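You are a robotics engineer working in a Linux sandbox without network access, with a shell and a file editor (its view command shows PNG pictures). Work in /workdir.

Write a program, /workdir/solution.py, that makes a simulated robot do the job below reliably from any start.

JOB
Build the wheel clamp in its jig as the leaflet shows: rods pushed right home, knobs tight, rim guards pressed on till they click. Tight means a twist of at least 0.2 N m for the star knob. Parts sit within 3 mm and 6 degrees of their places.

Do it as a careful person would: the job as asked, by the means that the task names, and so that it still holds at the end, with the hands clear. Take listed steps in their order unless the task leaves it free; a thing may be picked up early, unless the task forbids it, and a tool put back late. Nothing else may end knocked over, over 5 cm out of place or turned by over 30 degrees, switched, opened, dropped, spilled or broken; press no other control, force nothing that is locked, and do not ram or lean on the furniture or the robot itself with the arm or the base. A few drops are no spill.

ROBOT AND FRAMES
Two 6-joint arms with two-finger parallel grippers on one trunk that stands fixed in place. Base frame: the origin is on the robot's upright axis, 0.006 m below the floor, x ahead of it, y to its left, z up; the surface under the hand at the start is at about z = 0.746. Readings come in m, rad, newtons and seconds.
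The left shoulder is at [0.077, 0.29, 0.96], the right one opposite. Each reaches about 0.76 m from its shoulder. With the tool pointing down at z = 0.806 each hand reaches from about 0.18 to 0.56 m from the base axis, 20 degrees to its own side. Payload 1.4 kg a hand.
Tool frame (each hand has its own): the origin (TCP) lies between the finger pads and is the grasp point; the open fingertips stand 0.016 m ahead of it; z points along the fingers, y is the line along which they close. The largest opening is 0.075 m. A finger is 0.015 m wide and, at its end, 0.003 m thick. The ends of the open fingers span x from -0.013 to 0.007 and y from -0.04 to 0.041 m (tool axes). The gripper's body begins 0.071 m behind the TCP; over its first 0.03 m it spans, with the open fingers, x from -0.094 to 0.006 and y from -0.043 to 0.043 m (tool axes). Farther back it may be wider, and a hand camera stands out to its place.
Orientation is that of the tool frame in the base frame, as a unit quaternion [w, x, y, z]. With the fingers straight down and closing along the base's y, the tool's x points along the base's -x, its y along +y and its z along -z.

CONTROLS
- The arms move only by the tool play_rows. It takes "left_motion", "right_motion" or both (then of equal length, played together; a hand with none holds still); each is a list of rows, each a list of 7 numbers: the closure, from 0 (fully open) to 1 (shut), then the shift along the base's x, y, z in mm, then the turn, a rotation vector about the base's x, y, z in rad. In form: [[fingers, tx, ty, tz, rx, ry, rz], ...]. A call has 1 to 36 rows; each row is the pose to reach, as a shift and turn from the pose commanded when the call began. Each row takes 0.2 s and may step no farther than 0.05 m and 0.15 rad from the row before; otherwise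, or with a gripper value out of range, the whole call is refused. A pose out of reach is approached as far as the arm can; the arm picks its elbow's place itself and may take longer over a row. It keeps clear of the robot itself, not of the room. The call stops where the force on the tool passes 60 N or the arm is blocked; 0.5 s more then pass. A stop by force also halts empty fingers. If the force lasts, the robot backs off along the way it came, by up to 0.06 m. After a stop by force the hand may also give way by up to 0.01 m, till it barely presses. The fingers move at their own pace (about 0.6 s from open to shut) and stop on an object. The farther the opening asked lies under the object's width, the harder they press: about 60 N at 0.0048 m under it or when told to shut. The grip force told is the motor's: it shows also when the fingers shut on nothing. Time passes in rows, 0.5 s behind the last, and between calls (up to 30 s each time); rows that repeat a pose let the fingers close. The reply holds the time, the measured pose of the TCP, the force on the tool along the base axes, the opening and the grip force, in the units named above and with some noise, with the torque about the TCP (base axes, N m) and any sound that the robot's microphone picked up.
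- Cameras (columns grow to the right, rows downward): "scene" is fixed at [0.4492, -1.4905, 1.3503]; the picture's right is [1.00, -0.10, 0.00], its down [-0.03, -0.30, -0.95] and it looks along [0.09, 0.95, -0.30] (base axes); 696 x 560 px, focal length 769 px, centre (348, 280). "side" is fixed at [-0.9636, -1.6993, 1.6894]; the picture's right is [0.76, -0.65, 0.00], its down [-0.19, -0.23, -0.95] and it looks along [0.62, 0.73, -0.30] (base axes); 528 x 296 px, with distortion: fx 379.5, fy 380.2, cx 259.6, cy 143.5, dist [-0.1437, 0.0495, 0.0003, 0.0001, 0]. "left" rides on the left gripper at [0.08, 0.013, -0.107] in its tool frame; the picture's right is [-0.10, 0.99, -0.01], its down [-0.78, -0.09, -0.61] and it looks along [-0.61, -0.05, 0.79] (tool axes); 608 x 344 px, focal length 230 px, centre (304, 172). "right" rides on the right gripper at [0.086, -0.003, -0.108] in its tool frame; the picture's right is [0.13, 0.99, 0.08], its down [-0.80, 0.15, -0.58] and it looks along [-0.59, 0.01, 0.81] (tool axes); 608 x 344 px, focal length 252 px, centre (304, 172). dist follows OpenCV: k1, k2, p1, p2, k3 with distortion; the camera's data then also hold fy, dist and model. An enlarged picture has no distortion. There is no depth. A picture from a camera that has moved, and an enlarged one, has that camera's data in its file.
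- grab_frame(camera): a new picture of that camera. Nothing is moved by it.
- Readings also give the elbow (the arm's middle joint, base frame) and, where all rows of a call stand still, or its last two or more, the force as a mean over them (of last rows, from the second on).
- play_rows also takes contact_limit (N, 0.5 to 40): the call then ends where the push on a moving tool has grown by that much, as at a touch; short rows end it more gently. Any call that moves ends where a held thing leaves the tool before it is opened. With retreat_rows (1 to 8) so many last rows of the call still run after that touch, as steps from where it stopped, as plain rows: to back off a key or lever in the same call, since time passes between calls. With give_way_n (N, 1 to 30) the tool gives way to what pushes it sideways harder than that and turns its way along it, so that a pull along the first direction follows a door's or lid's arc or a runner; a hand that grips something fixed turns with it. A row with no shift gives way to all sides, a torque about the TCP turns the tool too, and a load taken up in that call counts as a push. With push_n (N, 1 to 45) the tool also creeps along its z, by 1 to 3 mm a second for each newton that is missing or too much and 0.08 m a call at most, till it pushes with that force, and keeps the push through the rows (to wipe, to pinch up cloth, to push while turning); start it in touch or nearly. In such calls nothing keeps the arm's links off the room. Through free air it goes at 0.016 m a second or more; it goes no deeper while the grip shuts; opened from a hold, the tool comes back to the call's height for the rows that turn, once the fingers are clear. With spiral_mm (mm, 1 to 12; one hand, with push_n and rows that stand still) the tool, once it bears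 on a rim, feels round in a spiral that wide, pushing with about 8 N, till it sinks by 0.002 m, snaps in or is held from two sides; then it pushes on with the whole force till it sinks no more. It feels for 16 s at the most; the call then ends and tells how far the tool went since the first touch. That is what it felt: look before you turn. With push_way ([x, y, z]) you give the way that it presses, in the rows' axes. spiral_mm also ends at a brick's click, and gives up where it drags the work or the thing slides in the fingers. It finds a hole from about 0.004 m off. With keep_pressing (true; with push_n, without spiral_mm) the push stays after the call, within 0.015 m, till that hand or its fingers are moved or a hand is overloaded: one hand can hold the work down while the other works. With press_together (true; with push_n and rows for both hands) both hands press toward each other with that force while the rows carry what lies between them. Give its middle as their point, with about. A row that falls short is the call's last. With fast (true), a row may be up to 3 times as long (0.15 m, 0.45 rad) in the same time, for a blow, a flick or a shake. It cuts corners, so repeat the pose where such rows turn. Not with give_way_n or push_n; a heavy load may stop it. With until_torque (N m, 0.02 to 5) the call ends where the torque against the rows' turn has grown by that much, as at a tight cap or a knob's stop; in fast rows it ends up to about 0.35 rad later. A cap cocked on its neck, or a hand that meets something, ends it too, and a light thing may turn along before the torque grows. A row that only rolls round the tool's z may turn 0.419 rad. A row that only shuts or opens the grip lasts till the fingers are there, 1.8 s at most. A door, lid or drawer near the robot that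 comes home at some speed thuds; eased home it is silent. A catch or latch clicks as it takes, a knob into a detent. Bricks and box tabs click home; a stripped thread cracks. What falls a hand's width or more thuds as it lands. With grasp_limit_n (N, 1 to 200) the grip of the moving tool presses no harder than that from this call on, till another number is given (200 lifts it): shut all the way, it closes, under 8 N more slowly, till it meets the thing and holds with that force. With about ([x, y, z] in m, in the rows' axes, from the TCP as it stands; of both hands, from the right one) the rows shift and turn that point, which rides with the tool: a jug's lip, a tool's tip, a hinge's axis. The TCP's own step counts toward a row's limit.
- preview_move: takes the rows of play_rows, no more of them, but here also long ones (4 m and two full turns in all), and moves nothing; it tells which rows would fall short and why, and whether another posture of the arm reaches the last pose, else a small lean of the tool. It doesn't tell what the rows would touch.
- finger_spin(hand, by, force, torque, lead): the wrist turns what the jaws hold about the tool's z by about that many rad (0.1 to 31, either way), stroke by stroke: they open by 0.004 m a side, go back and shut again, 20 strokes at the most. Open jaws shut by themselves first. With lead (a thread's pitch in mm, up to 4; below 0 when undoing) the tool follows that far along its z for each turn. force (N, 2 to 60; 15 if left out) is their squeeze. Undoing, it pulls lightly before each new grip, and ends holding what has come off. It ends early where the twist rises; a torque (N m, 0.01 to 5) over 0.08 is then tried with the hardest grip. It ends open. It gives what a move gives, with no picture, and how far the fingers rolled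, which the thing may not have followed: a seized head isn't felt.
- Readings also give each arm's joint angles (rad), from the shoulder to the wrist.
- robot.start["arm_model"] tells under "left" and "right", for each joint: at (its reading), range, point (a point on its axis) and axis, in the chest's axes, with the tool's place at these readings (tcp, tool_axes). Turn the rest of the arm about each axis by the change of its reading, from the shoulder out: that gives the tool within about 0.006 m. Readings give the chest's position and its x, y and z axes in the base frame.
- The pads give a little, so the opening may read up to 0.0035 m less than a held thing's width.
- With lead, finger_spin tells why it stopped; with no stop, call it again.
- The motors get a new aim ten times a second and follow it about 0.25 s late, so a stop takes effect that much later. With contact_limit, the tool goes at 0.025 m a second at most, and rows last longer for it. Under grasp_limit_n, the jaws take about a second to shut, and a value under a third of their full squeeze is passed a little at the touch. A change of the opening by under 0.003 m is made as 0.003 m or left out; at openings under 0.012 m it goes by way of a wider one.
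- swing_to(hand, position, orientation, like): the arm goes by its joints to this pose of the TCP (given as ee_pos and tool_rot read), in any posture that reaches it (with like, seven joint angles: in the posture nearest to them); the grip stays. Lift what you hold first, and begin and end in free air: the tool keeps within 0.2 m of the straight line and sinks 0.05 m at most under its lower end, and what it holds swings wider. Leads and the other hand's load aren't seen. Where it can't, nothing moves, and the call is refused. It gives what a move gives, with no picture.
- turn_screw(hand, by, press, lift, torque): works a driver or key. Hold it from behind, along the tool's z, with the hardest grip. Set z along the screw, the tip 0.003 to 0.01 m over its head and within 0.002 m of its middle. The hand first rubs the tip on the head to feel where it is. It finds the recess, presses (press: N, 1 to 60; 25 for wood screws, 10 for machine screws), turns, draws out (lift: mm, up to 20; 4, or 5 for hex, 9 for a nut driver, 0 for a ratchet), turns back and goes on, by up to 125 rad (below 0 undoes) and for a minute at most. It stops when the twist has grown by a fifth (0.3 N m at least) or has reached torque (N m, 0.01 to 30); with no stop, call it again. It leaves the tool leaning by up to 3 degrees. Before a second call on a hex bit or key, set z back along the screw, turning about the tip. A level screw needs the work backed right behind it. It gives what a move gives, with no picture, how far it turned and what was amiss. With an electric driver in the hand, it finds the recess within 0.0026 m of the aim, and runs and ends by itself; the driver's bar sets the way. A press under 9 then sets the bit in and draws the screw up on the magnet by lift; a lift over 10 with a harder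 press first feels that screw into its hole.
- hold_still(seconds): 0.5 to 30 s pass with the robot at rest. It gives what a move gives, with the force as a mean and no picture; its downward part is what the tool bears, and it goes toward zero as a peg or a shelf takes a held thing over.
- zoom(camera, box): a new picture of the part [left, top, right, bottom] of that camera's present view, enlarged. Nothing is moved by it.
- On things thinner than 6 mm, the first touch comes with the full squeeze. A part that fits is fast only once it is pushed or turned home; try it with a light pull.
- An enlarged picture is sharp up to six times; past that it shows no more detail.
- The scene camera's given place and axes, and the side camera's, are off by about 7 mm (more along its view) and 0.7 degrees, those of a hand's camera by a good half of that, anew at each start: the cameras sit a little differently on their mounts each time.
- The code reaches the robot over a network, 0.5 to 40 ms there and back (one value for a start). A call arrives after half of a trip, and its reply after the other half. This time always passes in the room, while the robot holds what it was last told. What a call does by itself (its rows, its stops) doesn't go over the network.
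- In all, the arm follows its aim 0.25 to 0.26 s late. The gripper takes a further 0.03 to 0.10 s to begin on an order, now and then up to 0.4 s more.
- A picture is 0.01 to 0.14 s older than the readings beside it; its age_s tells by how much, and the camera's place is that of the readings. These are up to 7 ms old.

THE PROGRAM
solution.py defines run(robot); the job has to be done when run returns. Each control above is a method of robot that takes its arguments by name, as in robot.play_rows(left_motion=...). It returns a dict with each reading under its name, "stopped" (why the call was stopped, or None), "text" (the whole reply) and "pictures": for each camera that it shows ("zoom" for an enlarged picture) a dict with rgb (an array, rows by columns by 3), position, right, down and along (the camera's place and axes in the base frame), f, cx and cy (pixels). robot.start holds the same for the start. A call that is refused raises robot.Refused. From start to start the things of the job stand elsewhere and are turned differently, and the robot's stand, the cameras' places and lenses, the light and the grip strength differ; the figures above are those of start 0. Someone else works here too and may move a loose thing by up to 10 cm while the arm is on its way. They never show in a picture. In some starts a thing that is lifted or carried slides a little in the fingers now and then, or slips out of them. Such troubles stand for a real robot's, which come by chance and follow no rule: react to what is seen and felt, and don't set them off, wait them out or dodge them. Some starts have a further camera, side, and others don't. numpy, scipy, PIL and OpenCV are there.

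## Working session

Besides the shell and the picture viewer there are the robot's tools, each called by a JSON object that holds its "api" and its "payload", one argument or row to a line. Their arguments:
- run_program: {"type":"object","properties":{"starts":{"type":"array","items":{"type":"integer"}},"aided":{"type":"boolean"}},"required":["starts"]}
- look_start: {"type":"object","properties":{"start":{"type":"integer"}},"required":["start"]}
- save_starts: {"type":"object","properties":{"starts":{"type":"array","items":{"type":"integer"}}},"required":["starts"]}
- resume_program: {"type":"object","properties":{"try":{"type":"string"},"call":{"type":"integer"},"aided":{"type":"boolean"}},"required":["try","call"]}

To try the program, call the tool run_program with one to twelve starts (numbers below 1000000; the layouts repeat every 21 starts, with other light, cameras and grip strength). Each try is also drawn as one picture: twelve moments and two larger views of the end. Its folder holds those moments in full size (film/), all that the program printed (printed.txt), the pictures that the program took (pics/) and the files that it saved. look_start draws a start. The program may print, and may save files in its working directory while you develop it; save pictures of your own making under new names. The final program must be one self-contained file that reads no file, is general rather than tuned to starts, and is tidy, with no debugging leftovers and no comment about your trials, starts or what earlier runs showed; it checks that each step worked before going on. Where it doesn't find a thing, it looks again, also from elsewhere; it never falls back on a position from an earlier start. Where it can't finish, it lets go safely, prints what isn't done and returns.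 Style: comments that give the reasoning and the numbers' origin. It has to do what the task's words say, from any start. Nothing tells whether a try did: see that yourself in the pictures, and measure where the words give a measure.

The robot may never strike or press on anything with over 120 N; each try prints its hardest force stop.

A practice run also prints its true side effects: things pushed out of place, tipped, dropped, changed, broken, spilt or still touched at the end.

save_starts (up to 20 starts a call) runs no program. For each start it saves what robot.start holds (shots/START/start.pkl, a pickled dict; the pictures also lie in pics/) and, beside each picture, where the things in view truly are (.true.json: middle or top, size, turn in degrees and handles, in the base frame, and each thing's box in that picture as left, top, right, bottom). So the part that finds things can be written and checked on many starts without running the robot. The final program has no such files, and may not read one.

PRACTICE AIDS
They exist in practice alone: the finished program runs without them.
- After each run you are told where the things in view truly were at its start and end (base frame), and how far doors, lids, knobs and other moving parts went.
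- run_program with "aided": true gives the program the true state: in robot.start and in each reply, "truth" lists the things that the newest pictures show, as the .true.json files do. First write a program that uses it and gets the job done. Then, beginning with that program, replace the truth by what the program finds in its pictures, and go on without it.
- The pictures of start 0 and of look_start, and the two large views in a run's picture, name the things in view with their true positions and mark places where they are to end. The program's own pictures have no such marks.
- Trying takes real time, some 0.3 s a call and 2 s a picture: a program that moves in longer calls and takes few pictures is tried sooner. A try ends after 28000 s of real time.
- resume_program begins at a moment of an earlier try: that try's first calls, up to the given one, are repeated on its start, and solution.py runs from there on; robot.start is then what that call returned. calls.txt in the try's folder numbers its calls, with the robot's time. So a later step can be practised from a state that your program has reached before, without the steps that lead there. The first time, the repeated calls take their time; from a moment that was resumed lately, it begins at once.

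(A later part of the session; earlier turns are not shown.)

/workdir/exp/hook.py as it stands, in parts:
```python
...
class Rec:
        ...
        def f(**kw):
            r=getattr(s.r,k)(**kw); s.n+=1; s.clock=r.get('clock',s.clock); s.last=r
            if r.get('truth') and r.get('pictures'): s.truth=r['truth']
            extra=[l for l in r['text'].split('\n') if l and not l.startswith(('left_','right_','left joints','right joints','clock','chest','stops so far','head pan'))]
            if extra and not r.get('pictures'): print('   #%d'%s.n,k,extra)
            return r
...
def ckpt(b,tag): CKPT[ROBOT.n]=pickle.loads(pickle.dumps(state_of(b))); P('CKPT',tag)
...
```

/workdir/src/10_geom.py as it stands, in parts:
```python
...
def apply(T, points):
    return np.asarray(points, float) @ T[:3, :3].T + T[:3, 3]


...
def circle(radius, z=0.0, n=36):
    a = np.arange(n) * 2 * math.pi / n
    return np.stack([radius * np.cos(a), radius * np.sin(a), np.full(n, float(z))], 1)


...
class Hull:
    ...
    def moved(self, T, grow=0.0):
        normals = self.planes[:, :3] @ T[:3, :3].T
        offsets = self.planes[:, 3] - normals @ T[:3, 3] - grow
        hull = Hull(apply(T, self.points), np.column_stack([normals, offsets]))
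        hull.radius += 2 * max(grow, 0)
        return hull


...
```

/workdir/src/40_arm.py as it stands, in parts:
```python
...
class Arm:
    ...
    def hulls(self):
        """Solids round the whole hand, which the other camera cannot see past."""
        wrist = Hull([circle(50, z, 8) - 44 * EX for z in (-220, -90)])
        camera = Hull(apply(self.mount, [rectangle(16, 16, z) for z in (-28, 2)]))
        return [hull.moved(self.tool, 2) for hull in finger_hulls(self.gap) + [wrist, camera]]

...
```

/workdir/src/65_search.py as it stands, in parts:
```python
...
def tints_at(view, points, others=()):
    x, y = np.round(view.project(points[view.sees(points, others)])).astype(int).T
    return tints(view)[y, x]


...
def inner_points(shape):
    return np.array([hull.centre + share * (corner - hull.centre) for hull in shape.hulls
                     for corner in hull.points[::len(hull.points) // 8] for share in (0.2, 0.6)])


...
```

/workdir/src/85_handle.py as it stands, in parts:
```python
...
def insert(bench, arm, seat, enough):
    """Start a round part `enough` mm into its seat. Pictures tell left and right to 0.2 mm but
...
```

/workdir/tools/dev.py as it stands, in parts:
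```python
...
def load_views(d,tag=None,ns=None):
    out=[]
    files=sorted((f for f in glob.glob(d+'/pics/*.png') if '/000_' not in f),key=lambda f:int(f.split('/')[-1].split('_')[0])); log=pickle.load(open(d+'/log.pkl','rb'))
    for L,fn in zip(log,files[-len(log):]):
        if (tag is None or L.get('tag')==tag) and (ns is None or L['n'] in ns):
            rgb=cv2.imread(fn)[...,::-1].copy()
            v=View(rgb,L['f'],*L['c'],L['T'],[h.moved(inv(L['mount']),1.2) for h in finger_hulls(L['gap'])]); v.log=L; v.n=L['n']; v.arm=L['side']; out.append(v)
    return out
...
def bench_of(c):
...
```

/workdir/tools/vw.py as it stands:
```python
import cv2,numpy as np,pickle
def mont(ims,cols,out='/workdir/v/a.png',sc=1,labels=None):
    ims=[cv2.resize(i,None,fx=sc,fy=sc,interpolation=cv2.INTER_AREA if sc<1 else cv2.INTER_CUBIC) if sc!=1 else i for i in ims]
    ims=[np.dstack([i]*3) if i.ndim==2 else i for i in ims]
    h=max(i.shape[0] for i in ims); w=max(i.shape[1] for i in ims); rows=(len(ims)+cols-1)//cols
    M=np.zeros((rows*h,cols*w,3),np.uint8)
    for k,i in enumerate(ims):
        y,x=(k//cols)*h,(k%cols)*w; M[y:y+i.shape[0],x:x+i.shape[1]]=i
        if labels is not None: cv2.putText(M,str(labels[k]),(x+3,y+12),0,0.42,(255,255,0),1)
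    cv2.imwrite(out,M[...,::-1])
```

{"api": "run_program", "payload": {
  "starts": [54,56,57,58,59,60,61,70]
}}

```text
start 54: the program ran to its end; ended at 1775 s after 1160 calls; force stops 0; side effects: none; picture: runs/052_start54/film.png
truly, at the start (base frame, m): end bracket middle [0.345, 0.506, 0.746], turned -114.0 degrees; head carriage middle [0.242, 0.305, 0.753], turned -21.0 degrees; sliding bracket middle [0.443, 0.295, 0.753], turned -112.0 degrees; guide rod middle [0.26, 0.036, 0.751], turned 7.0 degrees; guide rod middle [0.308, 0.041, 0.751], turned 7.0 degrees; clamp claw middle [0.476, -0.341, 0.763], turned 96.0 degrees; clamp claw middle [0.497, -0.144, 0.763], turned 16.0 degrees; clamp claw middle [0.533, -0.313, 0.763], turned 29.0 degrees; clamp claw middle [0.427, -0.407, 0.763], turned 1.0 degrees; star knob middle [0.594, -0.285, 0.746], turned -27.0 degrees; star knob middle [0.727, -0.286, 0.746], turned -81.0 degrees; rim guard middle [0.381, -0.165, 0.74], turned -106.0 degrees; rim guard middle [0.3, -0.349, 0.75], turned -101.0 degrees; rim guard middle [0.264, -0.337, 0.74], turned -159.0 degrees; rim guard middle [0.352, -0.515, 0.74], turned 73.0 degrees
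truly, at the end (base frame, m): end bracket middle [0.434, 0.189, 0.779], turned -83.0 degrees; head carriage middle [0.449, 0.063, 0.786], turned -83.0 degrees; sliding bracket middle [0.463, -0.061, 0.786], turned -83.0 degrees; guide rod middle [0.413, 0.037, 0.778], turned 7.0 degrees; guide rod middle [0.49, 0.046, 0.778], turned -173.0 degrees; clamp claw middle [0.509, 0.197, 0.807], turned 135.0 degrees; clamp claw middle [0.538, -0.053, 0.807], turned 162.0 degrees; clamp claw middle [0.36, 0.178, 0.807], turned 65.0 degrees; clamp claw middle [0.388, -0.07, 0.807], turned 7.0 degrees; star knob middle [0.449, 0.063, 0.809], turned 133.0 degrees; star knob middle [0.463, -0.061, 0.809], turned 139.0 degrees; rim guard middle [0.388, -0.07, 0.838], turned -163.0 degrees; rim guard middle [0.538, -0.053, 0.838], turned -27.0 degrees; rim guard middle [0.36, 0.178, 0.838], turned 29.0 degrees; rim guard middle [0.509, 0.197, 0.838], turned -54.0 degrees

start 56: the program ran to its end; ended at 2103 s after 1330 calls; force stops 0; side effects: none; picture: runs/052_start56/film.png
truly, at the start (base frame, m): end bracket middle [0.527, 0.324, 0.751], turned -23.0 degrees; head carriage middle [0.314, 0.227, 0.758], turned -77.0 degrees; sliding bracket middle [0.412, 0.396, 0.758], turned 24.0 degrees; guide rod middle [0.238, 0.002, 0.743], turned 1.0 degrees; guide rod middle [0.352, -0.012, 0.743], turned 178.0 degrees; clamp claw middle [0.597, -0.341, 0.767], turned 52.0 degrees; clamp claw middle [0.637, -0.288, 0.767], turned 19.0 degrees; clamp claw middle [0.437, -0.212, 0.767], turned 59.0 degrees; clamp claw middle [0.517, -0.313, 0.767], turned -64.0 degrees; star knob middle [0.3, -0.438, 0.758], turned -140.0 degrees; star knob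 middle [0.448, -0.386, 0.751], turned 170.0 degrees; rim guard middle [0.284, -0.155, 0.745], turned -131.0 degrees; rim guard middle [0.245, -0.258, 0.745], turned 7.0 degrees; rim guard middle [0.367, -0.194, 0.745], turned -106.0 degrees; rim guard middle [0.4, -0.555, 0.745], turned -117.0 degrees
truly, at the end (base frame, m): end bracket middle [0.458, 0.134, 0.783], turned -88.0 degrees; head carriage middle [0.462, 0.012, 0.79], turned -88.0 degrees; sliding bracket middle [0.466, -0.11, 0.79], turned 92.0 degrees; guide rod middle [0.425, -0.011, 0.782], turned 2.0 degrees; guide rod middle [0.5, -0.008, 0.782], turned -178.0 degrees; clamp claw middle [0.539, -0.107, 0.81], turned -64.0 degrees; clamp claw middle [0.393, -0.112, 0.81], turned 22.0 degrees; clamp claw middle [0.531, 0.135, 0.81], turned -48.0 degrees; clamp claw middle [0.385, 0.13, 0.81], turned -63.0 degrees; star knob middle [0.466, -0.11, 0.813], turned 99.0 degrees; star knob middle [0.462, 0.012, 0.813], turned -45.0 degrees; rim guard middle [0.385, 0.13, 0.841], turned 160.0 degrees; rim guard middle [0.393, -0.112, 0.841], turned 149.0 degrees; rim guard middle [0.539, -0.107, 0.841], turned -86.0 degrees; rim guard middle [0.531, 0.135, 0.841], turned 134.0 degrees

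start 57: the program ran to its end; ended at 2179 s after 1397 calls; force stops 0; side effects: none; picture: runs/052_start57/film.png
truly, at the start (base frame, m): end bracket middle [0.531, 0.46, 0.761], turned -106.0 degrees; head carriage middle [0.425, 0.235, 0.767], turned -63.0 degrees; sliding bracket middle [0.667, 0.257, 0.767], turned 16.0 degrees; guide rod middle [0.46, -0.003, 0.752], turned 177.0 degrees; guide rod middle [0.417, -0.001, 0.765], turned 179.0 degrees; clamp claw middle [0.506, -0.064, 0.784], turned 37.0 degrees; clamp claw middle [0.685, -0.014, 0.777], turned -56.0 degrees; clamp claw middle [0.668, -0.233, 0.777], turned 71.0 degrees; clamp claw middle [0.373, -0.339, 0.784], turned 130.0 degrees; star knob middle [0.502, -0.267, 0.76], turned -34.0 degrees; star knob middle [0.603, -0.287, 0.76], turned 131.0 degrees; rim guard middle [0.405, -0.187, 0.754], turned 166.0 degrees; rim guard middle [0.357, -0.222, 0.754], turned -54.0 degrees; rim guard middle [0.35, -0.388, 0.762], turned 167.0 degrees; rim guard middle [0.359, -0.578, 0.754], turned 110.0 degrees
truly, at the end (base frame, m): end bracket middle [0.561, 0.126, 0.793], turned -90.0 degrees; head carriage middle [0.56, 0.003, 0.799], turned -91.0 degrees; sliding bracket middle [0.558, -0.12, 0.799], turned -91.0 degrees; guide rod middle [0.522, -0.018, 0.792], turned 179.0 degrees; guide rod middle [0.597, -0.019, 0.792], turned -1.0 degrees; clamp claw middle [0.485, -0.119, 0.82], turned -40.0 degrees; clamp claw middle [0.635, 0.124, 0.82], turned -54.0 degrees; clamp claw middle [0.631, -0.122, 0.82], turned 142.0 degrees; star knob middle [0.56, 0.003, 0.822], turned 89.0 degrees; star knob middle [0.558, -0.12, 0.822], turned -90.0 degrees; rim guard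 middle [0.485, -0.119, 0.85], turned -86.0 degrees; rim guard middle [0.635, 0.124, 0.85], turned 150.0 degrees; rim guard middle [0.631, -0.122, 0.85], turned -99.0 degrees

start 58: the program ran to its end; ended at 3050 s after 1778 calls; force stops 0; side effects: none; picture: runs/052_start58/film.png
truly, at the start (base frame, m): end bracket middle [0.69, 0.275, 0.745], turned 115.0 degrees; head carriage middle [0.402, 0.263, 0.752], turned 16.0 degrees; sliding bracket middle [0.569, 0.173, 0.752], turned 78.0 degrees; guide rod middle [0.3, 0.027, 0.737], turned 173.0 degrees; guide rod middle [0.403, -0.033, 0.737], turned 172.0 degrees; clamp claw middle [0.488, -0.415, 0.761], turned -168.0 degrees; clamp claw middle [0.539, -0.499, 0.761], turned 163.0 degrees; clamp claw middle [0.357, -0.265, 0.761], turned 153.0 degrees; clamp claw middle [0.33, -0.219, 0.761], turned -89.0 degrees; star knob middle [0.758, -0.387, 0.745], turned -74.0 degrees; star knob middle [0.472, -0.457, 0.745], turned -20.0 degrees; rim guard middle [0.289, -0.288, 0.739], turned -136.0 degrees; rim guard middle [0.322, -0.394, 0.747], turned -75.0 degrees; rim guard middle [0.323, -0.346, 0.749], turned -86.0 degrees; rim guard middle [0.279, -0.588, 0.739], turned 175.0 degrees
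truly, at the end (base frame, m): end bracket middle [0.525, 0.065, 0.777], turned -94.0 degrees; head carriage middle [0.516, -0.057, 0.784], turned 86.0 degrees; sliding bracket middle [0.508, -0.177, 0.784], turned 86.0 degrees; guide rod middle [0.477, -0.075, 0.776], turned 176.0 degrees; guide rod middle [0.552, -0.08, 0.776], turned -4.0 degrees; clamp claw middle [0.394, -0.092, 0.761], turned -171.0 degrees; clamp claw middle [0.438, 0.186, 0.761], turned -170.0 degrees; clamp claw middle [0.357, -0.265, 0.761], turned 153.0 degrees; clamp claw middle [0.33, -0.219, 0.761], turned -89.0 degrees; star knob middle [0.516, -0.057, 0.806], turned 160.0 degrees; star knob middle [0.421, -0.058, 0.745], turned 9.0 degrees; rim guard middle [0.289, -0.288, 0.739], turned -136.0 degrees; rim guard middle [0.63, -0.369, 0.739], turned 132.0 degrees; rim guard middle [0.375, 0.129, 0.741], turned -66.0 degrees; rim guard middle [0.279, -0.588, 0.739], turned 175.0 degrees

start 59: the program ran to its end; ended at 1739 s after 1119 calls; force stops 0; side effects: none; picture: runs/052_start59/film.png
truly, at the start (base frame, m): end bracket middle [0.617, 0.36, 0.747], turned -119.0 degrees; head carriage middle [0.382, 0.421, 0.754], turned 25.0 degrees; sliding bracket middle [0.421, 0.208, 0.754], turned -88.0 degrees; guide rod middle [0.415, -0.055, 0.739], turned 173.0 degrees; guide rod middle [0.37, -0.016, 0.752], turned 173.0 degrees; clamp claw middle [0.446, -0.466, 0.763], turned 127.0 degrees; clamp claw middle [0.318, -0.223, 0.763], turned -101.0 degrees; clamp claw middle [0.598, -0.2, 0.763], turned 57.0 degrees; clamp claw middle [0.408, -0.341, 0.763], turned 126.0 degrees; star knob middle [0.622, -0.141, 0.747], turned 16.0 degrees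; star knob middle [0.559, -0.382, 0.747], turned -38.0 degrees; rim guard middle [0.286, -0.323, 0.751], turned -113.0 degrees; rim guard middle [0.246, -0.362, 0.741], turned 70.0 degrees; rim guard middle [0.357, -0.529, 0.741], turned 103.0 degrees; rim guard middle [0.389, -0.416, 0.741], turned 137.0 degrees
truly, at the end (base frame, m): end bracket middle [0.529, 0.105, 0.779], turned -97.0 degrees; head carriage middle [0.515, -0.018, 0.786], turned -97.0 degrees; sliding bracket middle [0.501, -0.139, 0.786], turned -97.0 degrees; guide rod middle [0.476, -0.034, 0.778], turned -7.0 degrees; guide rod middle [0.55, -0.043, 0.778], turned 173.0 degrees; clamp claw middle [0.456, 0.112, 0.806], turned 117.0 degrees; clamp claw middle [0.428, -0.131, 0.806], turned -114.0 degrees; clamp claw middle [0.574, -0.148, 0.806], turned 45.0 degrees; clamp claw middle [0.602, 0.095, 0.806], turned 121.0 degrees; star knob middle [0.501, -0.139, 0.809], turned 16.0 degrees; star knob middle [0.515, -0.018, 0.809], turned 16.0 degrees; rim guard middle [0.602, 0.095, 0.837], turned -110.0 degrees; rim guard middle [0.428, -0.131, 0.837], turned 142.0 degrees; rim guard middle [0.574, -0.148, 0.837], turned -86.0 degrees; rim guard middle [0.456, 0.112, 0.837], turned 175.0 degrees

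start 60: the program ran to its end; ended at 3200 s after 1937 calls; force stops 0; side effects: none; picture: runs/052_start60/film.png
truly, at the start (base frame, m): end bracket middle [0.443, 0.393, 0.75], turned 95.0 degrees; head carriage middle [0.513, 0.478, 0.757], turned -76.0 degrees; sliding bracket middle [0.346, 0.637, 0.757], turned -108.0 degrees; guide rod middle [0.315, 0.187, 0.755], turned -174.0 degrees; guide rod middle [0.363, 0.192, 0.755], turned -174.0 degrees; clamp claw middle [0.566, -0.223, 0.766], turned 54.0 degrees; clamp claw middle [0.593, -0.023, 0.766], turned 107.0 degrees; clamp claw middle [0.494, -0.163, 0.766], turned 26.0 degrees; clamp claw middle [0.705, -0.102, 0.766], turned 38.0 degrees; star knob middle [0.361, -0.121, 0.757], turned -49.0 degrees; star knob middle [0.62, -0.131, 0.749], turned 8.0 degrees; rim guard middle [0.395, 0.004, 0.744], turned 102.0 degrees; rim guard middle [0.631, 0.106, 0.746], turned -106.0 degrees; rim guard middle [0.319, -0.197, 0.744], turned 128.0 degrees; rim guard middle [0.35, -0.238, 0.751], turned -41.0 degrees
truly, at the end (base frame, m): end bracket middle [0.491, 0.337, 0.783], turned -84.0 degrees; head carriage middle [0.504, 0.211, 0.789], turned -85.0 degrees; sliding bracket middle [0.517, 0.088, 0.789], turned -84.0 degrees; guide rod middle [0.545, 0.194, 0.782], turned 6.0 degrees; guide rod middle [0.468, 0.186, 0.782], turned -174.0 degrees; clamp claw middle [0.425, -0.335, 0.766], turned -173.0 degrees; clamp claw middle [0.326, -0.001, 0.766], turned 178.0 degrees; clamp claw middle [0.424, -0.402, 0.766], turned 33.0 degrees; clamp claw middle [0.705, -0.102, 0.766], turned 38.0 degrees; star knob middle [0.341, -0.131, 0.758], turned -5.0 degrees; star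 knob middle [0.504, 0.211, 0.813], turned -76.0 degrees; rim guard middle [0.395, 0.004, 0.744], turned 102.0 degrees; rim guard middle [0.357, -0.032, 0.746], turned -96.0 degrees; rim guard middle [0.319, -0.197, 0.744], turned 128.0 degrees; rim guard middle [0.489, -0.257, 0.744], turned -130.0 degrees

start 61: the program ran to its end; ended at 1821 s after 1169 calls; force stops 0; side effects: none; picture: runs/052_start61/film.png
truly, at the start (base frame, m): end bracket middle [0.491, 0.375, 0.747], turned -74.0 degrees; head carriage middle [0.416, 0.209, 0.754], turned -1.0 degrees; sliding bracket middle [0.625, 0.172, 0.754], turned 59.0 degrees; guide rod middle [0.29, -0.043, 0.739], turned 172.0 degrees; guide rod middle [0.397, -0.058, 0.739], turned 172.0 degrees; clamp claw middle [0.613, -0.222, 0.763], turned -162.0 degrees; clamp claw middle [0.326, -0.228, 0.763], turned -1.0 degrees; clamp claw middle [0.508, -0.321, 0.763], turned -60.0 degrees; clamp claw middle [0.438, -0.481, 0.763], turned -55.0 degrees; star knob middle [0.6, -0.311, 0.747], turned -151.0 degrees; star knob middle [0.729, -0.408, 0.747], turned 2.0 degrees; rim guard middle [0.268, -0.256, 0.741], turned -22.0 degrees; rim guard middle [0.305, -0.371, 0.749], turned 58.0 degrees; rim guard middle [0.242, -0.481, 0.741], turned 19.0 degrees; rim guard middle [0.343, -0.586, 0.741], turned 145.0 degrees
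truly, at the end (base frame, m): end bracket middle [0.523, 0.034, 0.779], turned -96.0 degrees; head carriage middle [0.509, -0.087, 0.785], turned 83.0 degrees; sliding bracket middle [0.495, -0.207, 0.785], turned -96.0 degrees; guide rod middle [0.47, -0.103, 0.778], turned 174.0 degrees; guide rod middle [0.543, -0.111, 0.778], turned 174.0 degrees; clamp claw middle [0.424, -0.199, 0.805], turned -141.0 degrees; clamp claw middle [0.567, -0.215, 0.805], turned -96.0 degrees; clamp claw middle [0.451, 0.041, 0.805], turned -35.0 degrees; clamp claw middle [0.594, 0.025, 0.805], turned -66.0 degrees; star knob middle [0.509, -0.087, 0.808], turned 104.0 degrees; star knob middle [0.495, -0.207, 0.808], turned -136.0 degrees; rim guard middle [0.567, -0.215, 0.836], turned -166.0 degrees; rim guard middle [0.451, 0.041, 0.836], turned -142.0 degrees; rim guard middle [0.424, -0.199, 0.836], turned 97.0 degrees; rim guard middle [0.594, 0.025, 0.836], turned 143.0 degrees

start 70: the program ran to its end; ended at 1982 s after 1305 calls; force stops 0; side effects: none; picture: runs/052_start70/film.png
truly, at the start (base frame, m): end bracket middle [0.582, 0.305, 0.746], turned -35.0 degrees; head carriage middle [0.273, 0.255, 0.753], turned -16.0 degrees; sliding bracket middle [0.413, 0.311, 0.753], turned -124.0 degrees; guide rod middle [0.296, -0.057, 0.751], turned -176.0 degrees; guide rod middle [0.378, -0.088, 0.737], turned -177.0 degrees; clamp claw middle [0.518, -0.403, 0.763], turned 116.0 degrees; clamp claw middle [0.483, -0.468, 0.763], turned 171.0 degrees; clamp claw middle [0.625, -0.152, 0.763], turned 33.0 degrees; clamp claw middle [0.254, -0.19, 0.763], turned -53.0 degrees; star knob middle [0.546, -0.24, 0.746], turned 65.0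 degrees; star knob middle [0.602, -0.294, 0.746], turned -46.0 degrees; rim guard middle [0.265, -0.276, 0.74], turned 158.0 degrees; rim guard middle [0.314, -0.281, 0.74], turned -94.0 degrees; rim guard middle [0.34, -0.479, 0.75], turned -99.0 degrees; rim guard middle [0.421, -0.552, 0.74], turned 39.0 degrees
truly, at the end (base frame, m): end bracket middle [0.478, 0.089, 0.779], turned -86.0 degrees; head carriage middle [0.487, -0.039, 0.786], turned 94.0 degrees; sliding bracket middle [0.495, -0.166, 0.786], turned -86.0 degrees; guide rod middle [0.527, -0.058, 0.779], turned 4.0 degrees; guide rod middle [0.449, -0.063, 0.779], turned 4.0 degrees; clamp claw middle [0.571, -0.161, 0.807], turned -170.0 degrees; clamp claw middle [0.419, -0.171, 0.807], turned 140.0 degrees; star knob middle [0.495, -0.166, 0.81], turned -53.0 degrees; star knob middle [0.487, -0.039, 0.81], turned 128.0 degrees; rim guard middle [0.419, -0.171, 0.839], turned 132.0 degrees; rim guard middle [0.571, -0.161, 0.839], turned -89.0 degrees
```

```bash
cd /workdir && tools/sm 052 | cut -c1-520; grep -h -E "built|Stopped" runs/052_*/printed.txt | cut -c1-130; grep -E "\] move|TROUBLE" runs/052_start58/printed.txt | sed -n 10,30p | cut -c1-130
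```

```text
== 54: 15/15 done; last ('1155', '1760', 'rim guard on the near claw of the sliding bracket') end ('1160', '1775') missed 2 again 0 stir 0 snap 4 thud 0 moves 21
== 56: 15/15 done; last ('1324', '2088', 'rim guard on the near claw of the sliding bracket') end ('1330', '2103') missed 2 again 0 stir 0 snap 4 thud 0 moves 22
     348 the guide rod is gone from its place | 438 the left hand has met something
== 57: 15/15 done; last ('1390', '2159', 'rim guard on the near claw of the sliding bracket') end ('1397', '2179') missed 3 again 0 stir 0 snap 4 thud 0 moves 23
     153 the clamp claw did not stay where it was put | 1068 the rim guard is gone from its place | 1131 the rim guard did not stay where it was put | 1272 the rim guard cannot be put down as it is held
== 58: 6/15 done; last ('809', '1336', 'star knob of the head carriage') end ('1778', '3050') missed 0 again 0 stir 0 snap 0 thud 0 moves 18
     508 the star knob is gone from its place | 809 the star knob lies where no grip serves+ | 936 the star knob is gone from its place+ | 1300 a star knob was not found+++
== 59: 15/15 done; last ('1112', '1719', 'rim guard on the near claw of the sliding bracket') end ('1119', '1739') missed 1 again 0 stir 0 snap 4 thud 0 moves 20
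== 60: 6/15 done; last ('932', '1513', 'star knob of the head carriage') end ('1937', '3200') missed 0 again 0 stir 0 snap 0 thud 0 moves 16
     477 the left arm did not get there (stopped in row 6 (left hand): the held thing left the tool; the commanded pose is now the measured one) | 667 a star knob was not found | 954 the star knob is gone from its place | 1136 a star knob was not found++++ | 1911 the star knob lies where no grip serves | 1934 the star knob is gone from its place
== 61: 15/15 done; last ('1163', '1801', 'rim guard on the near claw of the sliding bracket') end ('1169', '1821') missed 1 again 0 stir 0 snap 4 thud 0 moves 23
     300 the guide rod is gone from its place
== 70: 15/15 done; last ('1299', '1962', 'rim guard on the near claw of the sliding bracket') end ('1305', '1982') missed 1 again 0 stir 0 snap 4 thud 0 moves 24
     148 the clamp claw is not between the fingers | 257 the left arm did not get there (stopped in row 1 (left hand): the held thing left the tool; the commanded pose is now the measured one)
The clamp is built.
The clamp is built.
The clamp is built.
Stopped: a star knob was not found. Not done: star knob of the sliding bracket, far claw of the end bracket, far claw of the slidi
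The clamp is built.
Stopped: the star knob is gone from its place. Not done: star knob of the sliding bracket, far claw of the end bracket, far claw o
The clamp is built.
The clamp is built.
[398 616s] move star knob [ 462. -458.  743.] right 3.9 0 0 to [400.   0. 729.]
[435 679s] move guide rod [296.  29. 735.] right 3.9 0 0 to near guide rod
[505 802s] move star knob [401.   1. 743.] right 3.5 10 10 to star knob of the head carriage
[508 812s] TROUBLE the star knob is gone from its place
[608 989s] move star knob [ 750. -394.  743.] right 13.0 53 45 to [ 510. -290.  729.]
[632 1024s] move star knob [ 509. -289.  743.] right 3.7 10 10 to star knob of the head carriage
[809 1336s] TROUBLE the star knob lies where no grip serves
[827 1382s] move star knob [490.  23. 745.] left 10.1 26 26 to [424.  22. 745.]
[830 1395s] TROUBLE the star knob lies where no grip serves
[931 1578s] move star knob [ 552. -130.  753.] right 1111.4 39 39 to [ 578. -104.  753.]
[933 1585s] move star knob [ 551. -134.  759.] left 10.9 39 39 to [ 553. -107.  759.]
[936 1598s] TROUBLE the star knob is gone from its place
[1115 1906s] move star knob [ 286. -505.  745.] right 13.2 34 48 to [ 440. -360.  729.]
[1117 1914s] TROUBLE the star knob is gone from its place
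[1300 2238s] TROUBLE a star knob was not found
[1460 2515s] TROUBLE a star knob was not found
[1620 2783s] TROUBLE a star knob was not found
[1777 3047s] TROUBLE a star knob was not found
```

```bash
cd /workdir && tools/lg 052 58 505 610 "" 150 | cut -c1-130 | head -32; tools/show 052 58 508,510,513,516,518,520 3 0.7
```

```text
[505] host 0.63 303 [-0.25 1.24 1.07 0.08 -0.04 0.31] slidi
[505] rod short 0.0 seen 1.6 score 0.72 1
[505] CKPT near guide rod
[505] move star knob [401. 1. 743.] right 3.5 10 10 to star knob of the head carriage
[508] locate star knob -1.82 287 [-14.79 8.96 11.22 -0. -0. -13.69] dz 0.0 None
[508] TROUBLE the star knob is gone from its place
[518] locate star knob -0.15 210 [-9.52 -21.39 28.24 -0.93 -92.7 11.88] dz 0.0 None
[520] locate star knob -1.55 177 [4.69 9.57 5.62 59. -82.52 56.24] dz -3.5 None
[522] locate star knob 0.32 158 [-6.47 -32.06 4.53 -72.13 -60.68 -70.3 ] dz -5.5 None
[524] locate star knob 0.43 67 [-1.84 -13.25 0.06 -15.15 2.14 -0.2 ] dz -6.2 None
[527] locate star knob 0.40 141 [-0.22 14.67 0.58 13.98 -6.79 -35.31] dz -0.9 None
[529] locate star knob 0.27 345 [-11.12 3.93 0. -33.9 35.45 78.8 ] dz -0.7 None
[532] locate star knob 0.44 232 [-8.02 -6.94 -13.31 45.33 -2.7 0.05] dz -14.2 None
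[534] locate star knob -0.00 341 [-12.72 -4.78 14.48 10.44 -0.8 -0.28] dz -1.9 None
[602] locate star knob 0.33 108 [9.8 -0.37 4.24 3.39 -112.9 -14.46] dz -9.8 None
[604] locate star knob 0.30 217 [-11.49 4.86 -3.41 9.67 4.08 -79.74] dz 0.7 None
[606] locate star knob 0.25 200 [-1.8 -7.71 -0.19 0. -0. 24.03] dz -0.2 None
[608] locate star knob 0.57 154 [13.49 -3.96 15.28 -7.12 -109.67 -1.2 ] dz 2.1 None
[608] move star knob [750. -394. 743.] right 13.0 53 45 to [510. -290. 729.]
```

```bash
cd /workdir && cat src/65_search.py
```

```text
# ---------------------------------------------------------------------------------------------
# Finding things. Wide pictures from several places are pooled in a grid of cells over the bench;
# colour there says where to try a shape, and its edges decide whether it is there.
# ---------------------------------------------------------------------------------------------

CELL = 3.0
SHELVES = {'jig': PLATE_TOP, 'holder': 7.4, 'rack': 12.7}  # what else a part may lie on, and how high
FARTHEST = 820  # mm from an arm's base: no part of a thing whose middle lies beyond that is in reach
LAYERS = np.arange(2.0, 120, 6)  # heights over the table
RED, WARM, BLUE, DARK, SHINY, PALE, MAT = range(7)
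COLOURS = {'sliding bracket': WARM, 'rim guard': RED, 'head carriage': BLUE, 'end bracket': DARK,
           'star knob': DARK, 'holder': DARK, 'rack': DARK, 'guide rod': SHINY, 'clamp claw': SHINY,
           'leaflet': PALE}


def tints(view):
    """Brightness, greenness and warmth, as logarithms: a colour cast only adds to them."""
    if 'tints' not in view.cache:
        r, g, b = cv2.split(np.log(cv2.GaussianBlur(view.rgb, (0, 0), 0.8).astype(np.float32) + 8))
        view.cache['tints'] = np.dstack([g, g - (r + b) / 2, r - b])
    return view.cache['tints']


def tints_at(view, points, others=()):
    x, y = np.round(view.project(points[view.sees(points, others)])).astype(int).T
    return tints(view)[y, x]


def palette_of(bench, views):
    """The tints in which a camera shows the mat, which covers most of the ground round the jig,
    and how much less green than that a pixel has to be to count as grey."""
    ground = apply(bench.jig.T, list(itertools.product(range(-200, 201, 20), range(-600, 501, 20), [0])))
    samples = np.vstack([tints_at(view, ground) for view in views])
    grey, green = np.percentile(samples[:, 1], (5, 40))
    mat = np.median(samples[samples[:, 1] >= green], 0)
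    return mat, 0.5 * max(mat[1] - grey, 0.14)


def colour_masks(view):
    """Which pixels are of which colour; the last layer holds all that the hand leaves in sight."""
    mat, to_grey = view.arm.palette
    light, green, warmth = cv2.split(tints(view) - mat)
    red, warm, blue = warmth / 2 - green > 0.9, warmth > 0.7, warmth < -0.6
    plain = ~warm & ~blue
    neutral = plain & ((green < -to_grey) | (light < -0.8))
    # Polished steel mirrors the mat; it shows only by standing out from what is round it.
    smooth = cv2.GaussianBlur(view.rgb, (0, 0), 0.8)
    around = cv2.medianBlur(smooth, 21)
    shiny = cv2.absdiff(smooth, around).max(2) > 4 + 0.07 * around[..., 1]
    shiny = plain & (cv2.morphologyEx(shiny.astype(np.uint8), cv2.MORPH_CLOSE, np.ones((5, 5))) > 0)
    masks = np.dstack([red, warm, blue, neutral & (light < 0), shiny, neutral & (light >= 0),
                       (np.abs(warmth) < 0.3) & ~neutral, np.ones_like(warm)]).astype(np.uint8)
    hand = np.zeros(warm.shape, np.uint8)
    for hull in view.blockers:
        cv2.fillConvexPoly(hand, cv2.convexHull(view.project(apply(view.T, hull.points)).astype(np.int32)), 1)
    masks[cv2.dilate(hand, np.ones((9, 9))) > 0] = 0
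    return masks


def inner_points(shape):
    return np.array([hull.centre + share * (corner - hull.centre) for hull in shape.hulls
                     for corner in hull.points[::len(hull.points) // 8] for share in (0.2, 0.6)])


def shows_mat(view, shape, T, others):
    """The share of a supposed black part at which the picture shows bare mat."""
    mat, to_grey = view.arm.palette
    light, green, _ = (tints_at(view, apply(T, inner_points(shape)), others) - mat).T
    return ((green > -to_grey) & (light > -0.5)).sum() / max(len(light), 1)


def footprints(kind, rest):
    """Points in a thing that lies as `rest`, points just round it, and the headings worth trying."""
    thing = Thing(kind, rest)
    low, high = thing.corners.min(0) - 12, thing.corners.max(0) + 12
    low[2], high[2] = 1, min(high[2], 75)
    points = np.random.default_rng(0).uniform(low, high, (6000, 3))
    depth = thing.distance(points, 20)
    # A third of them are taken at the far ends, which alone tell where a long thing begins.
    body, halo = (np.vstack([some[:36], some[np.argsort(-np.hypot(*some[:, :2].T))[:36:2]]])
                  for some in (points[depth < -1.5], points[(depth > 6) & (depth < 12)]))
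    step = min(5 / np.hypot(*body[:, :2].T).max(), 20 * DEG)
    return body, halo, np.arange(0, kind.period(rest), step)


def clash(thing, other):
    """Whether a supposed thing lies in a known one, or is likely just the fringe of it."""
    rod = thing.name == 'guide rod'
    fringe = other.name == 'leaflet' or other.loose and other.name in POCKET_Y or rod and other.name == thing.name
    depth = other.distance(apply(thing.T, inner_points(thing.shape)), 15)
    return (depth < 0).mean() > 0.2 or fringe and (depth < (28 if rod and other.name == 'leaflet' else 14)).mean() > 0.5


class Search:
    def __init__(self, bench, views):
        self.bench, self.views = bench, views
        self.origin = np.array([100.0, -800.0])
        grid = np.stack(np.meshgrid(np.arange(310), np.arange(534), [0], indexing='ij'), -1)[:, :, 0]
        self.cells = grid * CELL + [*self.origin, bench.table]
        sums = np.zeros((len(LAYERS), *grid.shape[:2], MAT + 2), np.float32)
        for arm in bench.arms:
            arm.palette = arm.palette or palette_of(bench, [view for view in views if view.arm is arm])
        for view in views:
            masks = colour_masks(view)
            nearness = (200 / np.linalg.norm(self.cells - view.eye, axis=2, keepdims=True)) ** 2
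            nearness = nearness.astype(np.float32)
            lens = np.array([[view.f, 0, view.centre[0]], [0, view.f, view.centre[1]], [0, 0, 1]])
            ahead = ((self.cells - view.eye) @ view.T[:3, 2] > 100)[..., None]
            for layer, z in zip(sums, LAYERS):
                plane = np.array([[0, CELL, 0, 0], [CELL, 0, 0, 0], [*self.origin, bench.table + z, 1]]).T
                layer += nearness * ahead * cv2.warpPerspective(
                    masks, lens @ inv(view.T)[:3] @ plane, grid.shape[1::-1],
                    flags=cv2.INTER_NEAREST | cv2.WARP_INVERSE_MAP)
        self.shares = np.divide(sums, sums[..., -1:] + 0.05, out=sums)

    def mat_border(self):
        mat = cv2.erode((self.shares[0, ..., MAT] > 0.7).astype(np.uint8), np.ones((5, 5)))
        _, labels, stats, _ = cv2.connectedComponentsWithStats(mat)
        largest = labels == 1 + np.argmax(stats[1:, cv2.CC_STAT_AREA])
        return ConvexHull(self.cells[largest, :2]).equations

    def index(self, points):
        return np.round((points[..., :2] - self.origin) / CELL).astype(np.int32)

    def supports(self):
        """The height over the table of whatever a loose thing could lie on, for each cell."""
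        heights = np.zeros(self.cells.shape[:2], np.float32)
        hulls = [hull.moved(thing.T) for thing in self.bench.things if not thing.loose
                 for hull in thing.shape.hulls]
        for hull in sorted(hulls, key=lambda hull: hull.points[:, 2].max()):
            cv2.fillConvexPoly(heights, cv2.convexHull(self.index(hull.points)[:, ::-1].copy()),
                               hull.points[:, 2].max() - self.bench.table)
        return heights

    def guesses(self, kind, rest, allowed, count):
        """The poses in which a thing that lies as `rest` is best filled with its colour."""
        shares, supports = self.shares[..., COLOURS[kind.name]].reshape(len(LAYERS), -1), self.supports()
        body, halo, headings = footprints(kind, rest)
        lowest = np.minimum((supports.ravel() + np.median(body[:, 2])) // 6, len(LAYERS) - 3).astype(int)
        possible = allowed.ravel() & (np.take_along_axis(shares, lowest + [[0], [2]], 0).max(0) > 0.4)
        starts = np.flatnonzero(possible)[::3 if len(headings) > 40 else 1]
        best = np.zeros((3, supports.size), np.float32)
        for turn in headings:
            points = apply(spin(2, turn), np.vstack([body, halo]))
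            steps = np.round(points[:, :2] / CELL).astype(int) @ [supports.shape[1], 1]
            cells = starts[possible.take(starts[:, None] + steps[:len(body):5], mode='wrap').mean(1) > 0.75]
            under = (cells[:, None] + steps) % supports.size
            lift = supports.ravel()[under[:, :len(body)]].max(1)
            layers = np.minimum((points[:, 2] + lift[:, None] + 1) // 6, len(LAYERS) - 1).astype(int)
            filled = shares[layers, under]
            score = filled[:, :len(body)].mean(1) - 0.6 * filled[:, len(body):].mean(1) - lift / 300
            better = score > best[0, cells]
            best[:, cells[better]] = score[better], np.full(better.sum(), turn), lift[better]
        scores, found = best[0].reshape(supports.shape), []
        while len(found) < count and scores.max() > 0.1:
            k = int(scores.argmax())
            i, j = divmod(k, scores.shape[1])
            found.append((scores[i, j], at(*self.cells[i, j] + best[2, k] * EZ) @ spin(2, best[1, k]) @ rest))
            cv2.circle(scores, (j, i), 3, 0, -1)
        return found

    def fit(self, kind, T):
        middle = apply(T, kind.middle)
        others = self.bench.hulls(near=middle)
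        marks = apply(T, kind.shape.corners[::len(kind.shape.corners) // 8])
        views = sorted(self.views, key=lambda v: -v.sees(marks).mean() * v.f / norm(v.eye - middle))[:4]
        play = 2 if kind.part else 0.1  # what is not a part stands flat on the table
        return refine(kind.shape, T, views, spread((8, 8, play), np.array([play, play, 15]) * DEG), others, most=200)

    def outlines(self, kind, count):
        """Guesses by outline alone, for a black part that stands on a black plate."""
        found = []
        for plate in [thing for thing in self.bench.things if thing.name in ('holder', 'jig')]:
            grid = [np.arange(low + 5, high, 25) for low, high in plate.shape.bounds.T[:2]]
            for spot in apply(plate.T, list(itertools.product(*grid, [SHELVES[plate.name] * self.bench.scale]))):
                view = max(self.views, key=lambda v: v.sees(circle(30, 25, 6) + spot).mean() ** 2 * v.f / norm(v.eye - spot))
                score, T = max((found for turn in range(0, 60, 10) for found in slide(
                    kind.shape, at(*spot) @ spin(2, turn * DEG), view, 15, int(view.f > 2 * norm(view.eye - spot)))),
                    key=rating, default=(0, at(*spot)))
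                found.append((score, pose(T[:3, :3], view.at_height(view.project(T[:3, 3]), spot[2]))))
        return [(0.7, T) for _, T in sorted(found, key=rating)[-count:]]

    def find(self, kind, rests, near=None):
        """Poses where a thing of this kind may be that is not yet known, the likeliest first."""
        # The mat's found border lies some 6 mm inside the true one.
        allowed = self.bench.on_mat(self.cells) > np.abs(kind.shape.bounds).max() / 8 - 12
        if kind.part:
            allowed &= np.any([np.linalg.norm((self.cells - arm.base[:3, 3])[..., :2], axis=2) < FARTHEST
                               for arm in self.bench.arms], 0)
        if near is not None:
            allowed &= np.linalg.norm(self.cells[..., :2] - near[:2], axis=2) < 170
        guesses = sorted((guess for rest in rests for guess in self.guesses(kind, rest, allowed, 120)),
                         key=lambda guess: -guess[0])
        offered, fits = [], []
        for batch, least in ((guesses[:16], 1.0), (guesses[16:150], 0.7)):
            if kind.name == 'star knob' and fits:
                batch += self.outlines(kind, 20)
            for filled, T in batch:
                fit = self.fit(kind, T)
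                fits.append((1.5 * fit.score + 0.75 * filled, Thing(kind, fit.T)))
            for merit, thing in sorted(fits, key=lambda fit: -fit[0]):
                if merit > least and not any(clash(thing, other) for other in self.bench.things + offered):
                    offered.append(thing)
                    thing.merit = merit  #D
                    yield thing
```

View /workdir/v/a.png

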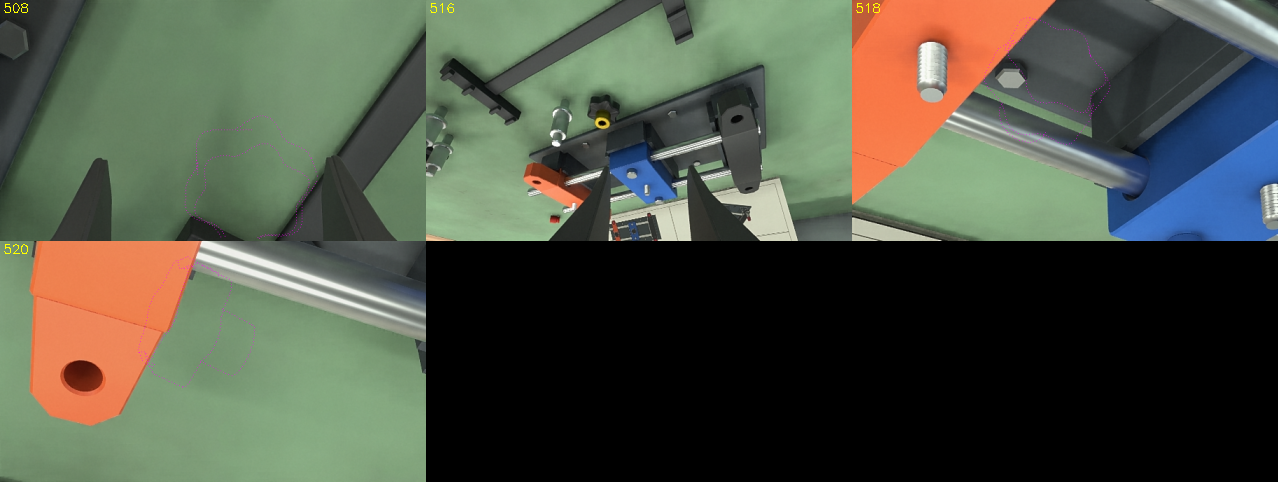

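```bash
cd /workdir
cat tools/dev.py | cut -c1-200 | grep -E "^def " ; grep -E "move star|TROUBLE" runs/052_start60/printed.txt | cut -c1-130
```

```text
def overlay(view,items,others=(),k=1,im=None):
def rundir(run,start): return glob.glob(f'/workdir/runs/*{run if run!="S" else 14+int(start)//10}_start{start}')[0]
def load_views(d,tag=None,ns=None):
def load_bench(d):
def tw(t): return np.r_[t[:3],t[3:]/DEG]
def log_truth(d):
def bench_of(c):
def state(s): return bench_of(pickle.load(open(f'/workdir/exp/state/{s}.pkl','rb')))
def P(*a): print(*a)
def ck(run,start,n=None):
def show(run,start,ns,cols=2,sc=1):
[462 715s] move star knob [ 357. -125.  756.] left 4.4 20 20 to star knob of the head carriage
[477 740s] TROUBLE the left arm did not get there (stopped in row 6 (left hand): the held thing left the tool; the commanded pose 
[667 1076s] TROUBLE a star knob was not found
[747 1208s] move star knob [ 619. -139.  748.] right 8.0 30 30 to [470. -30. 733.]
[772 1238s] move star knob [477. -25. 748.] left 3.9 10 10 to star knob of the head carriage
[952 1563s] move star knob [ 350. -270.  752.] right 19.7 42 55 to star knob of the sliding bracket
[954 1571s] TROUBLE the star knob is gone from its place
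[1136 1882s] TROUBLE a star knob was not found
[1287 2126s] TROUBLE a star knob was not found
[1446 2386s] TROUBLE a star knob was not found
[1604 2634s] TROUBLE a star knob was not found
[1766 2907s] TROUBLE a star knob was not found
[1911 3136s] TROUBLE the star knob lies where no grip serves
[1931 3184s] move star knob [544. 250. 766.] left 3.3 17 17 to [588. 249. 755.]
[1934 3193s] TROUBLE the star knob is gone from its place
```

```bash
cd /workdir && tools/lg 052 60 462 505 "" 150 | cut -c1-130 | head -24; python3 - <<'EOF'
import pickle
for s,a,b in((58,505,535),(60,470,512),(60,954,975)):
    print([l['n'] for l in pickle.load(open(f'/workdir/runs/052_start{s}/log.pkl','rb')) if a<=l['n']<=b])
EOF
tools/show 052 60 468,474,476,480,482,484 3 0.7
```

```text
[462] host 0.57 296 [-1.42 1.2 0.36 0.22 0.06 0.29] slidi
[462] rod short 0.0 seen 2.2 score 0.55 1
[462] CKPT near guide rod
[462] move star knob [357. -125. 756.] left 4.4 20 20 to star knob of the head carriage
[465] locate star knob 0.59 298 [0.28 -0.78 2.73 -0. -0. -0.22] dz 2.7 None
[467] locate star knob 0.48 293 [-0.13 0.38 0.8 0. -0. -0.03] dz 3.5 None
[471] locate star knob 0.50 294 [0.21 -0.01 0.82 -0. -0. 0.21] dz 4.3 None
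[476] hold 0.63 202 [-0.17 -0.07 0.32 0.47 0.2 -0.17] gap 30.8
 #477 play_rows ['stopped in row 6 (left hand): the held thing left the tool; the commanded pose is now the measured one']
[477] TROUBLE the left arm did not get there (stopped in row 6 (left hand): the held thing left the tool; the commanded pose is no
[489] locate star knob 0.59 67 [4.53 0.24 32.46 58.35 -89.45 91.29] dz 0.0 None
[491] locate star knob 0.30 96 [11.33 -1.29 2.04 -26.7 -4.15 6.99] dz 0.0 None
[493] locate star knob 0.17 51 [16.76 -8.52 0.65 0. -0. -5.38] dz 0.0 None
[495] locate star knob 0.46 290 [14.51 5.38 5.75 44.59 -56.36 100.94] dz -2.0 None
[497] locate star knob 0.45 176 [-36.36 -4.29 0.91 5.04 4.4 90.51] dz -1.4 None
[499] locate star knob 0.32 369 [-5.96 8.95 10.38 -4.99 -4.43 -89.62] dz 0.0 None
[502] locate star knob 0.57 177 [8.17 -1.75 -11.82 -0.24 6.34 0.46] dz 0.5 None
[504] locate star knob 0.58 16 [10.45 10.85 -20.05 0.05 -0.89 0.7 ] dz -12.1 None
[505, 508, 512, 514, 516, 518, 520, 522, 524, 527, 529, 532, 534]
[471, 476, 479, 481, 483, 486, 489, 491, 493, 495, 497, 499, 502, 504, 507, 509, 511]
[954, 958, 960, 962, 965, 967, 969, 972, 974]
```

View /workdir/v/a.png

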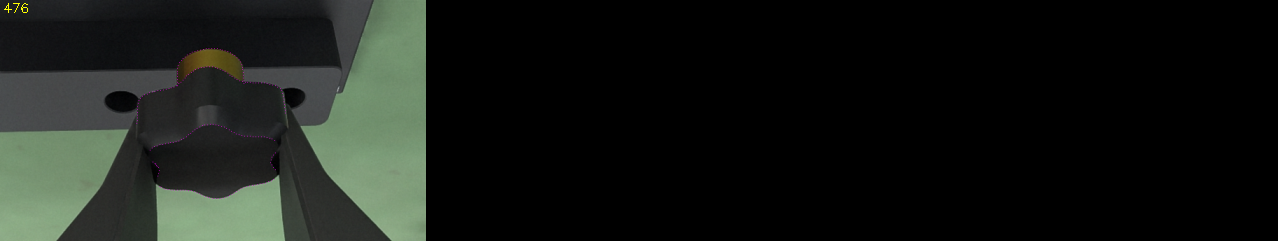

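```bash
cd /workdir && tools/show 052 60 481,483,486,958,960,962 3 0.75
```

```text
(no output)
```

View /workdir/v/a.png

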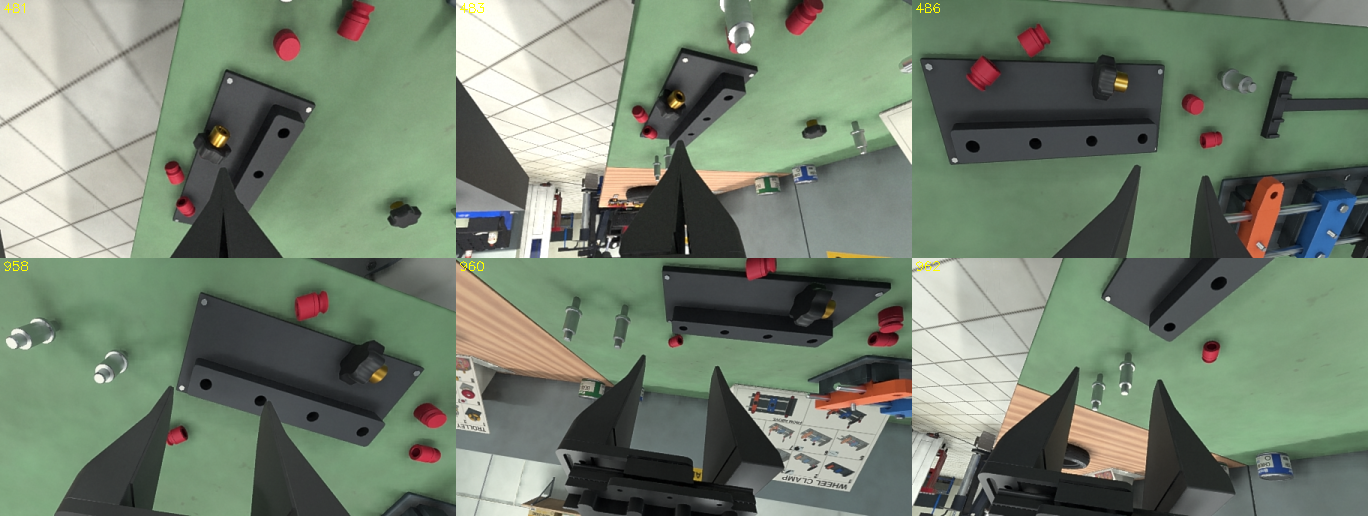

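```bash
cd /workdir && grep -n -A9 "^def load_views" tools/dev.py | cut -c1-230; grep -n -A3 "^def ck" tools/dev.py | cut -c1-200; grep -n -A7 "def sees" src/30_fit.py; cat > /tmp/t20.py <<'EOF'
import sys,os; sys.path.insert(0,'/workdir/tools')
from dev import *
for d in sorted(glob.glob('/workdir/runs/05[12]_*')+glob.glob('/workdir/runs/049_*')):
    C=pickle.load(open(d+'/ckpt.pkl','rb')); c=C[min(C)]; b=bench_of(c); pal={s:a['palette'] for s,a in zip(('right','left'),c['arms'])}
    L=pickle.load(open(d+'/log.pkl','rb')); out=[]
    for name in('star knob','sliding bracket'):
        ls=[l for l in L if any(f[0]==name for f in l['fits'])][:14]; S=[]
        for l,v in zip(ls,load_views(d,ns=[l['n'] for l in ls])):
            T=[f[1] for f in l['fits'] if f[0]==name][0]; sh=b.kinds[name].shape
            if name=='star knob': pts=apply(T,np.vstack([circle(5,z,8) for z in(2,5,8,11,13)])); oth=[h.moved(T,2) for h in sh.hulls[1:]]
            else: pts=apply(T,inner_points(sh)); oth=()
            S.append(tints_at(v,pts,oth)-pal[l['side']][0])
        S=np.vstack(S); out.append('n%d L%s G%s W%s'%(len(S),*[np.percentile(S[:,k],(15,50,90)).round(1+(k==1)) for k in range(3)]))
    print(d[-2:],*out)
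EOF
OMP_NUM_THREADS=1 python3 /tmp/t20.py
```

```text
12:def load_views(d,tag=None,ns=None):
13-    out=[]
14-    files=sorted((f for f in glob.glob(d+'/pics/*.png') if '/000_' not in f),key=lambda f:int(f.split('/')[-1].split('_')[0])); log=pickle.load(open(d+'/log.pkl','rb'))
15-    for L,fn in zip(log,files[-len(log):]):
16-        if (tag is None or L.get('tag')==tag) and (ns is None or L['n'] in ns):
17-            rgb=cv2.imread(fn)[...,::-1].copy()
18-            v=View(rgb,L['f'],*L['c'],L['T'],[h.moved(inv(L['mount']),1.2) for h in finger_hulls(L['gap'])]); v.log=L; v.n=L['n']; v.arm=L['side']; out.append(v)
19-    return out
20-class ROB: start=pickle.load(open('/workdir/shots/0/start.pkl','rb'))
21-def load_bench(d):
44:def ck(run,start,n=None):
45-    C=pickle.load(open(rundir(run,start)+'/ckpt.pkl','rb')); return bench_of(C[n or max(C)])
46-def show(run,start,ns,cols=2,sc=1):
47-    d=rundir(run,start); C=pickle.load(open(d+'/ckpt.pkl','rb')); kinds=make_kinds(C[max(C)]['scale']) if C else state(int(start)%21).kinds
43:    def sees(self, points, others=()):
44-        points = np.asarray(points, float).reshape(-1, 3)
45-        seen = self.inside(self.project(points))
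46-        seen[seen] = ~hidden(np.zeros(3), apply(inv(self.T), points[seen]), self.blockers)
47-        seen[seen] = ~hidden(self.eye, points[seen], list(others))
48-        return seen
49-
50-    def tensor(self, level):Traceback (most recent call last):
  File "/tmp/t20.py", line 13, in <module>
    S=np.vstack(S); out.append('n%d L%s G%s W%s'%(len(S),*[np.percentile(S[:,k],(15,50,90)).round(1+(k==1)) for k in range(3)]))
                                                           ~~~~~~~~~~~~~^^^^^^^^^^^^^^^^^^^
    return _quantile_unchecked(
        a, q, axis, out, overwrite_input, method, keepdims, weights)
    return _ureduce(a,
                    func=_quantile_ureduce_func,
    ...<5 lines>...
                    overwrite_input=overwrite_input,
                    method=method)
    r = func(a, **kwargs)
    result = _quantile(arr,
                       quantiles=q,
    ...<2 lines>...
                       out=out,
                       weights=wgt)
    slices_having_nans = np.isnan(arr[-1, ...])
                                  ~~~^^^^^^^^^
IndexError: index -1 is out of bounds for axis 0 with size 0
```

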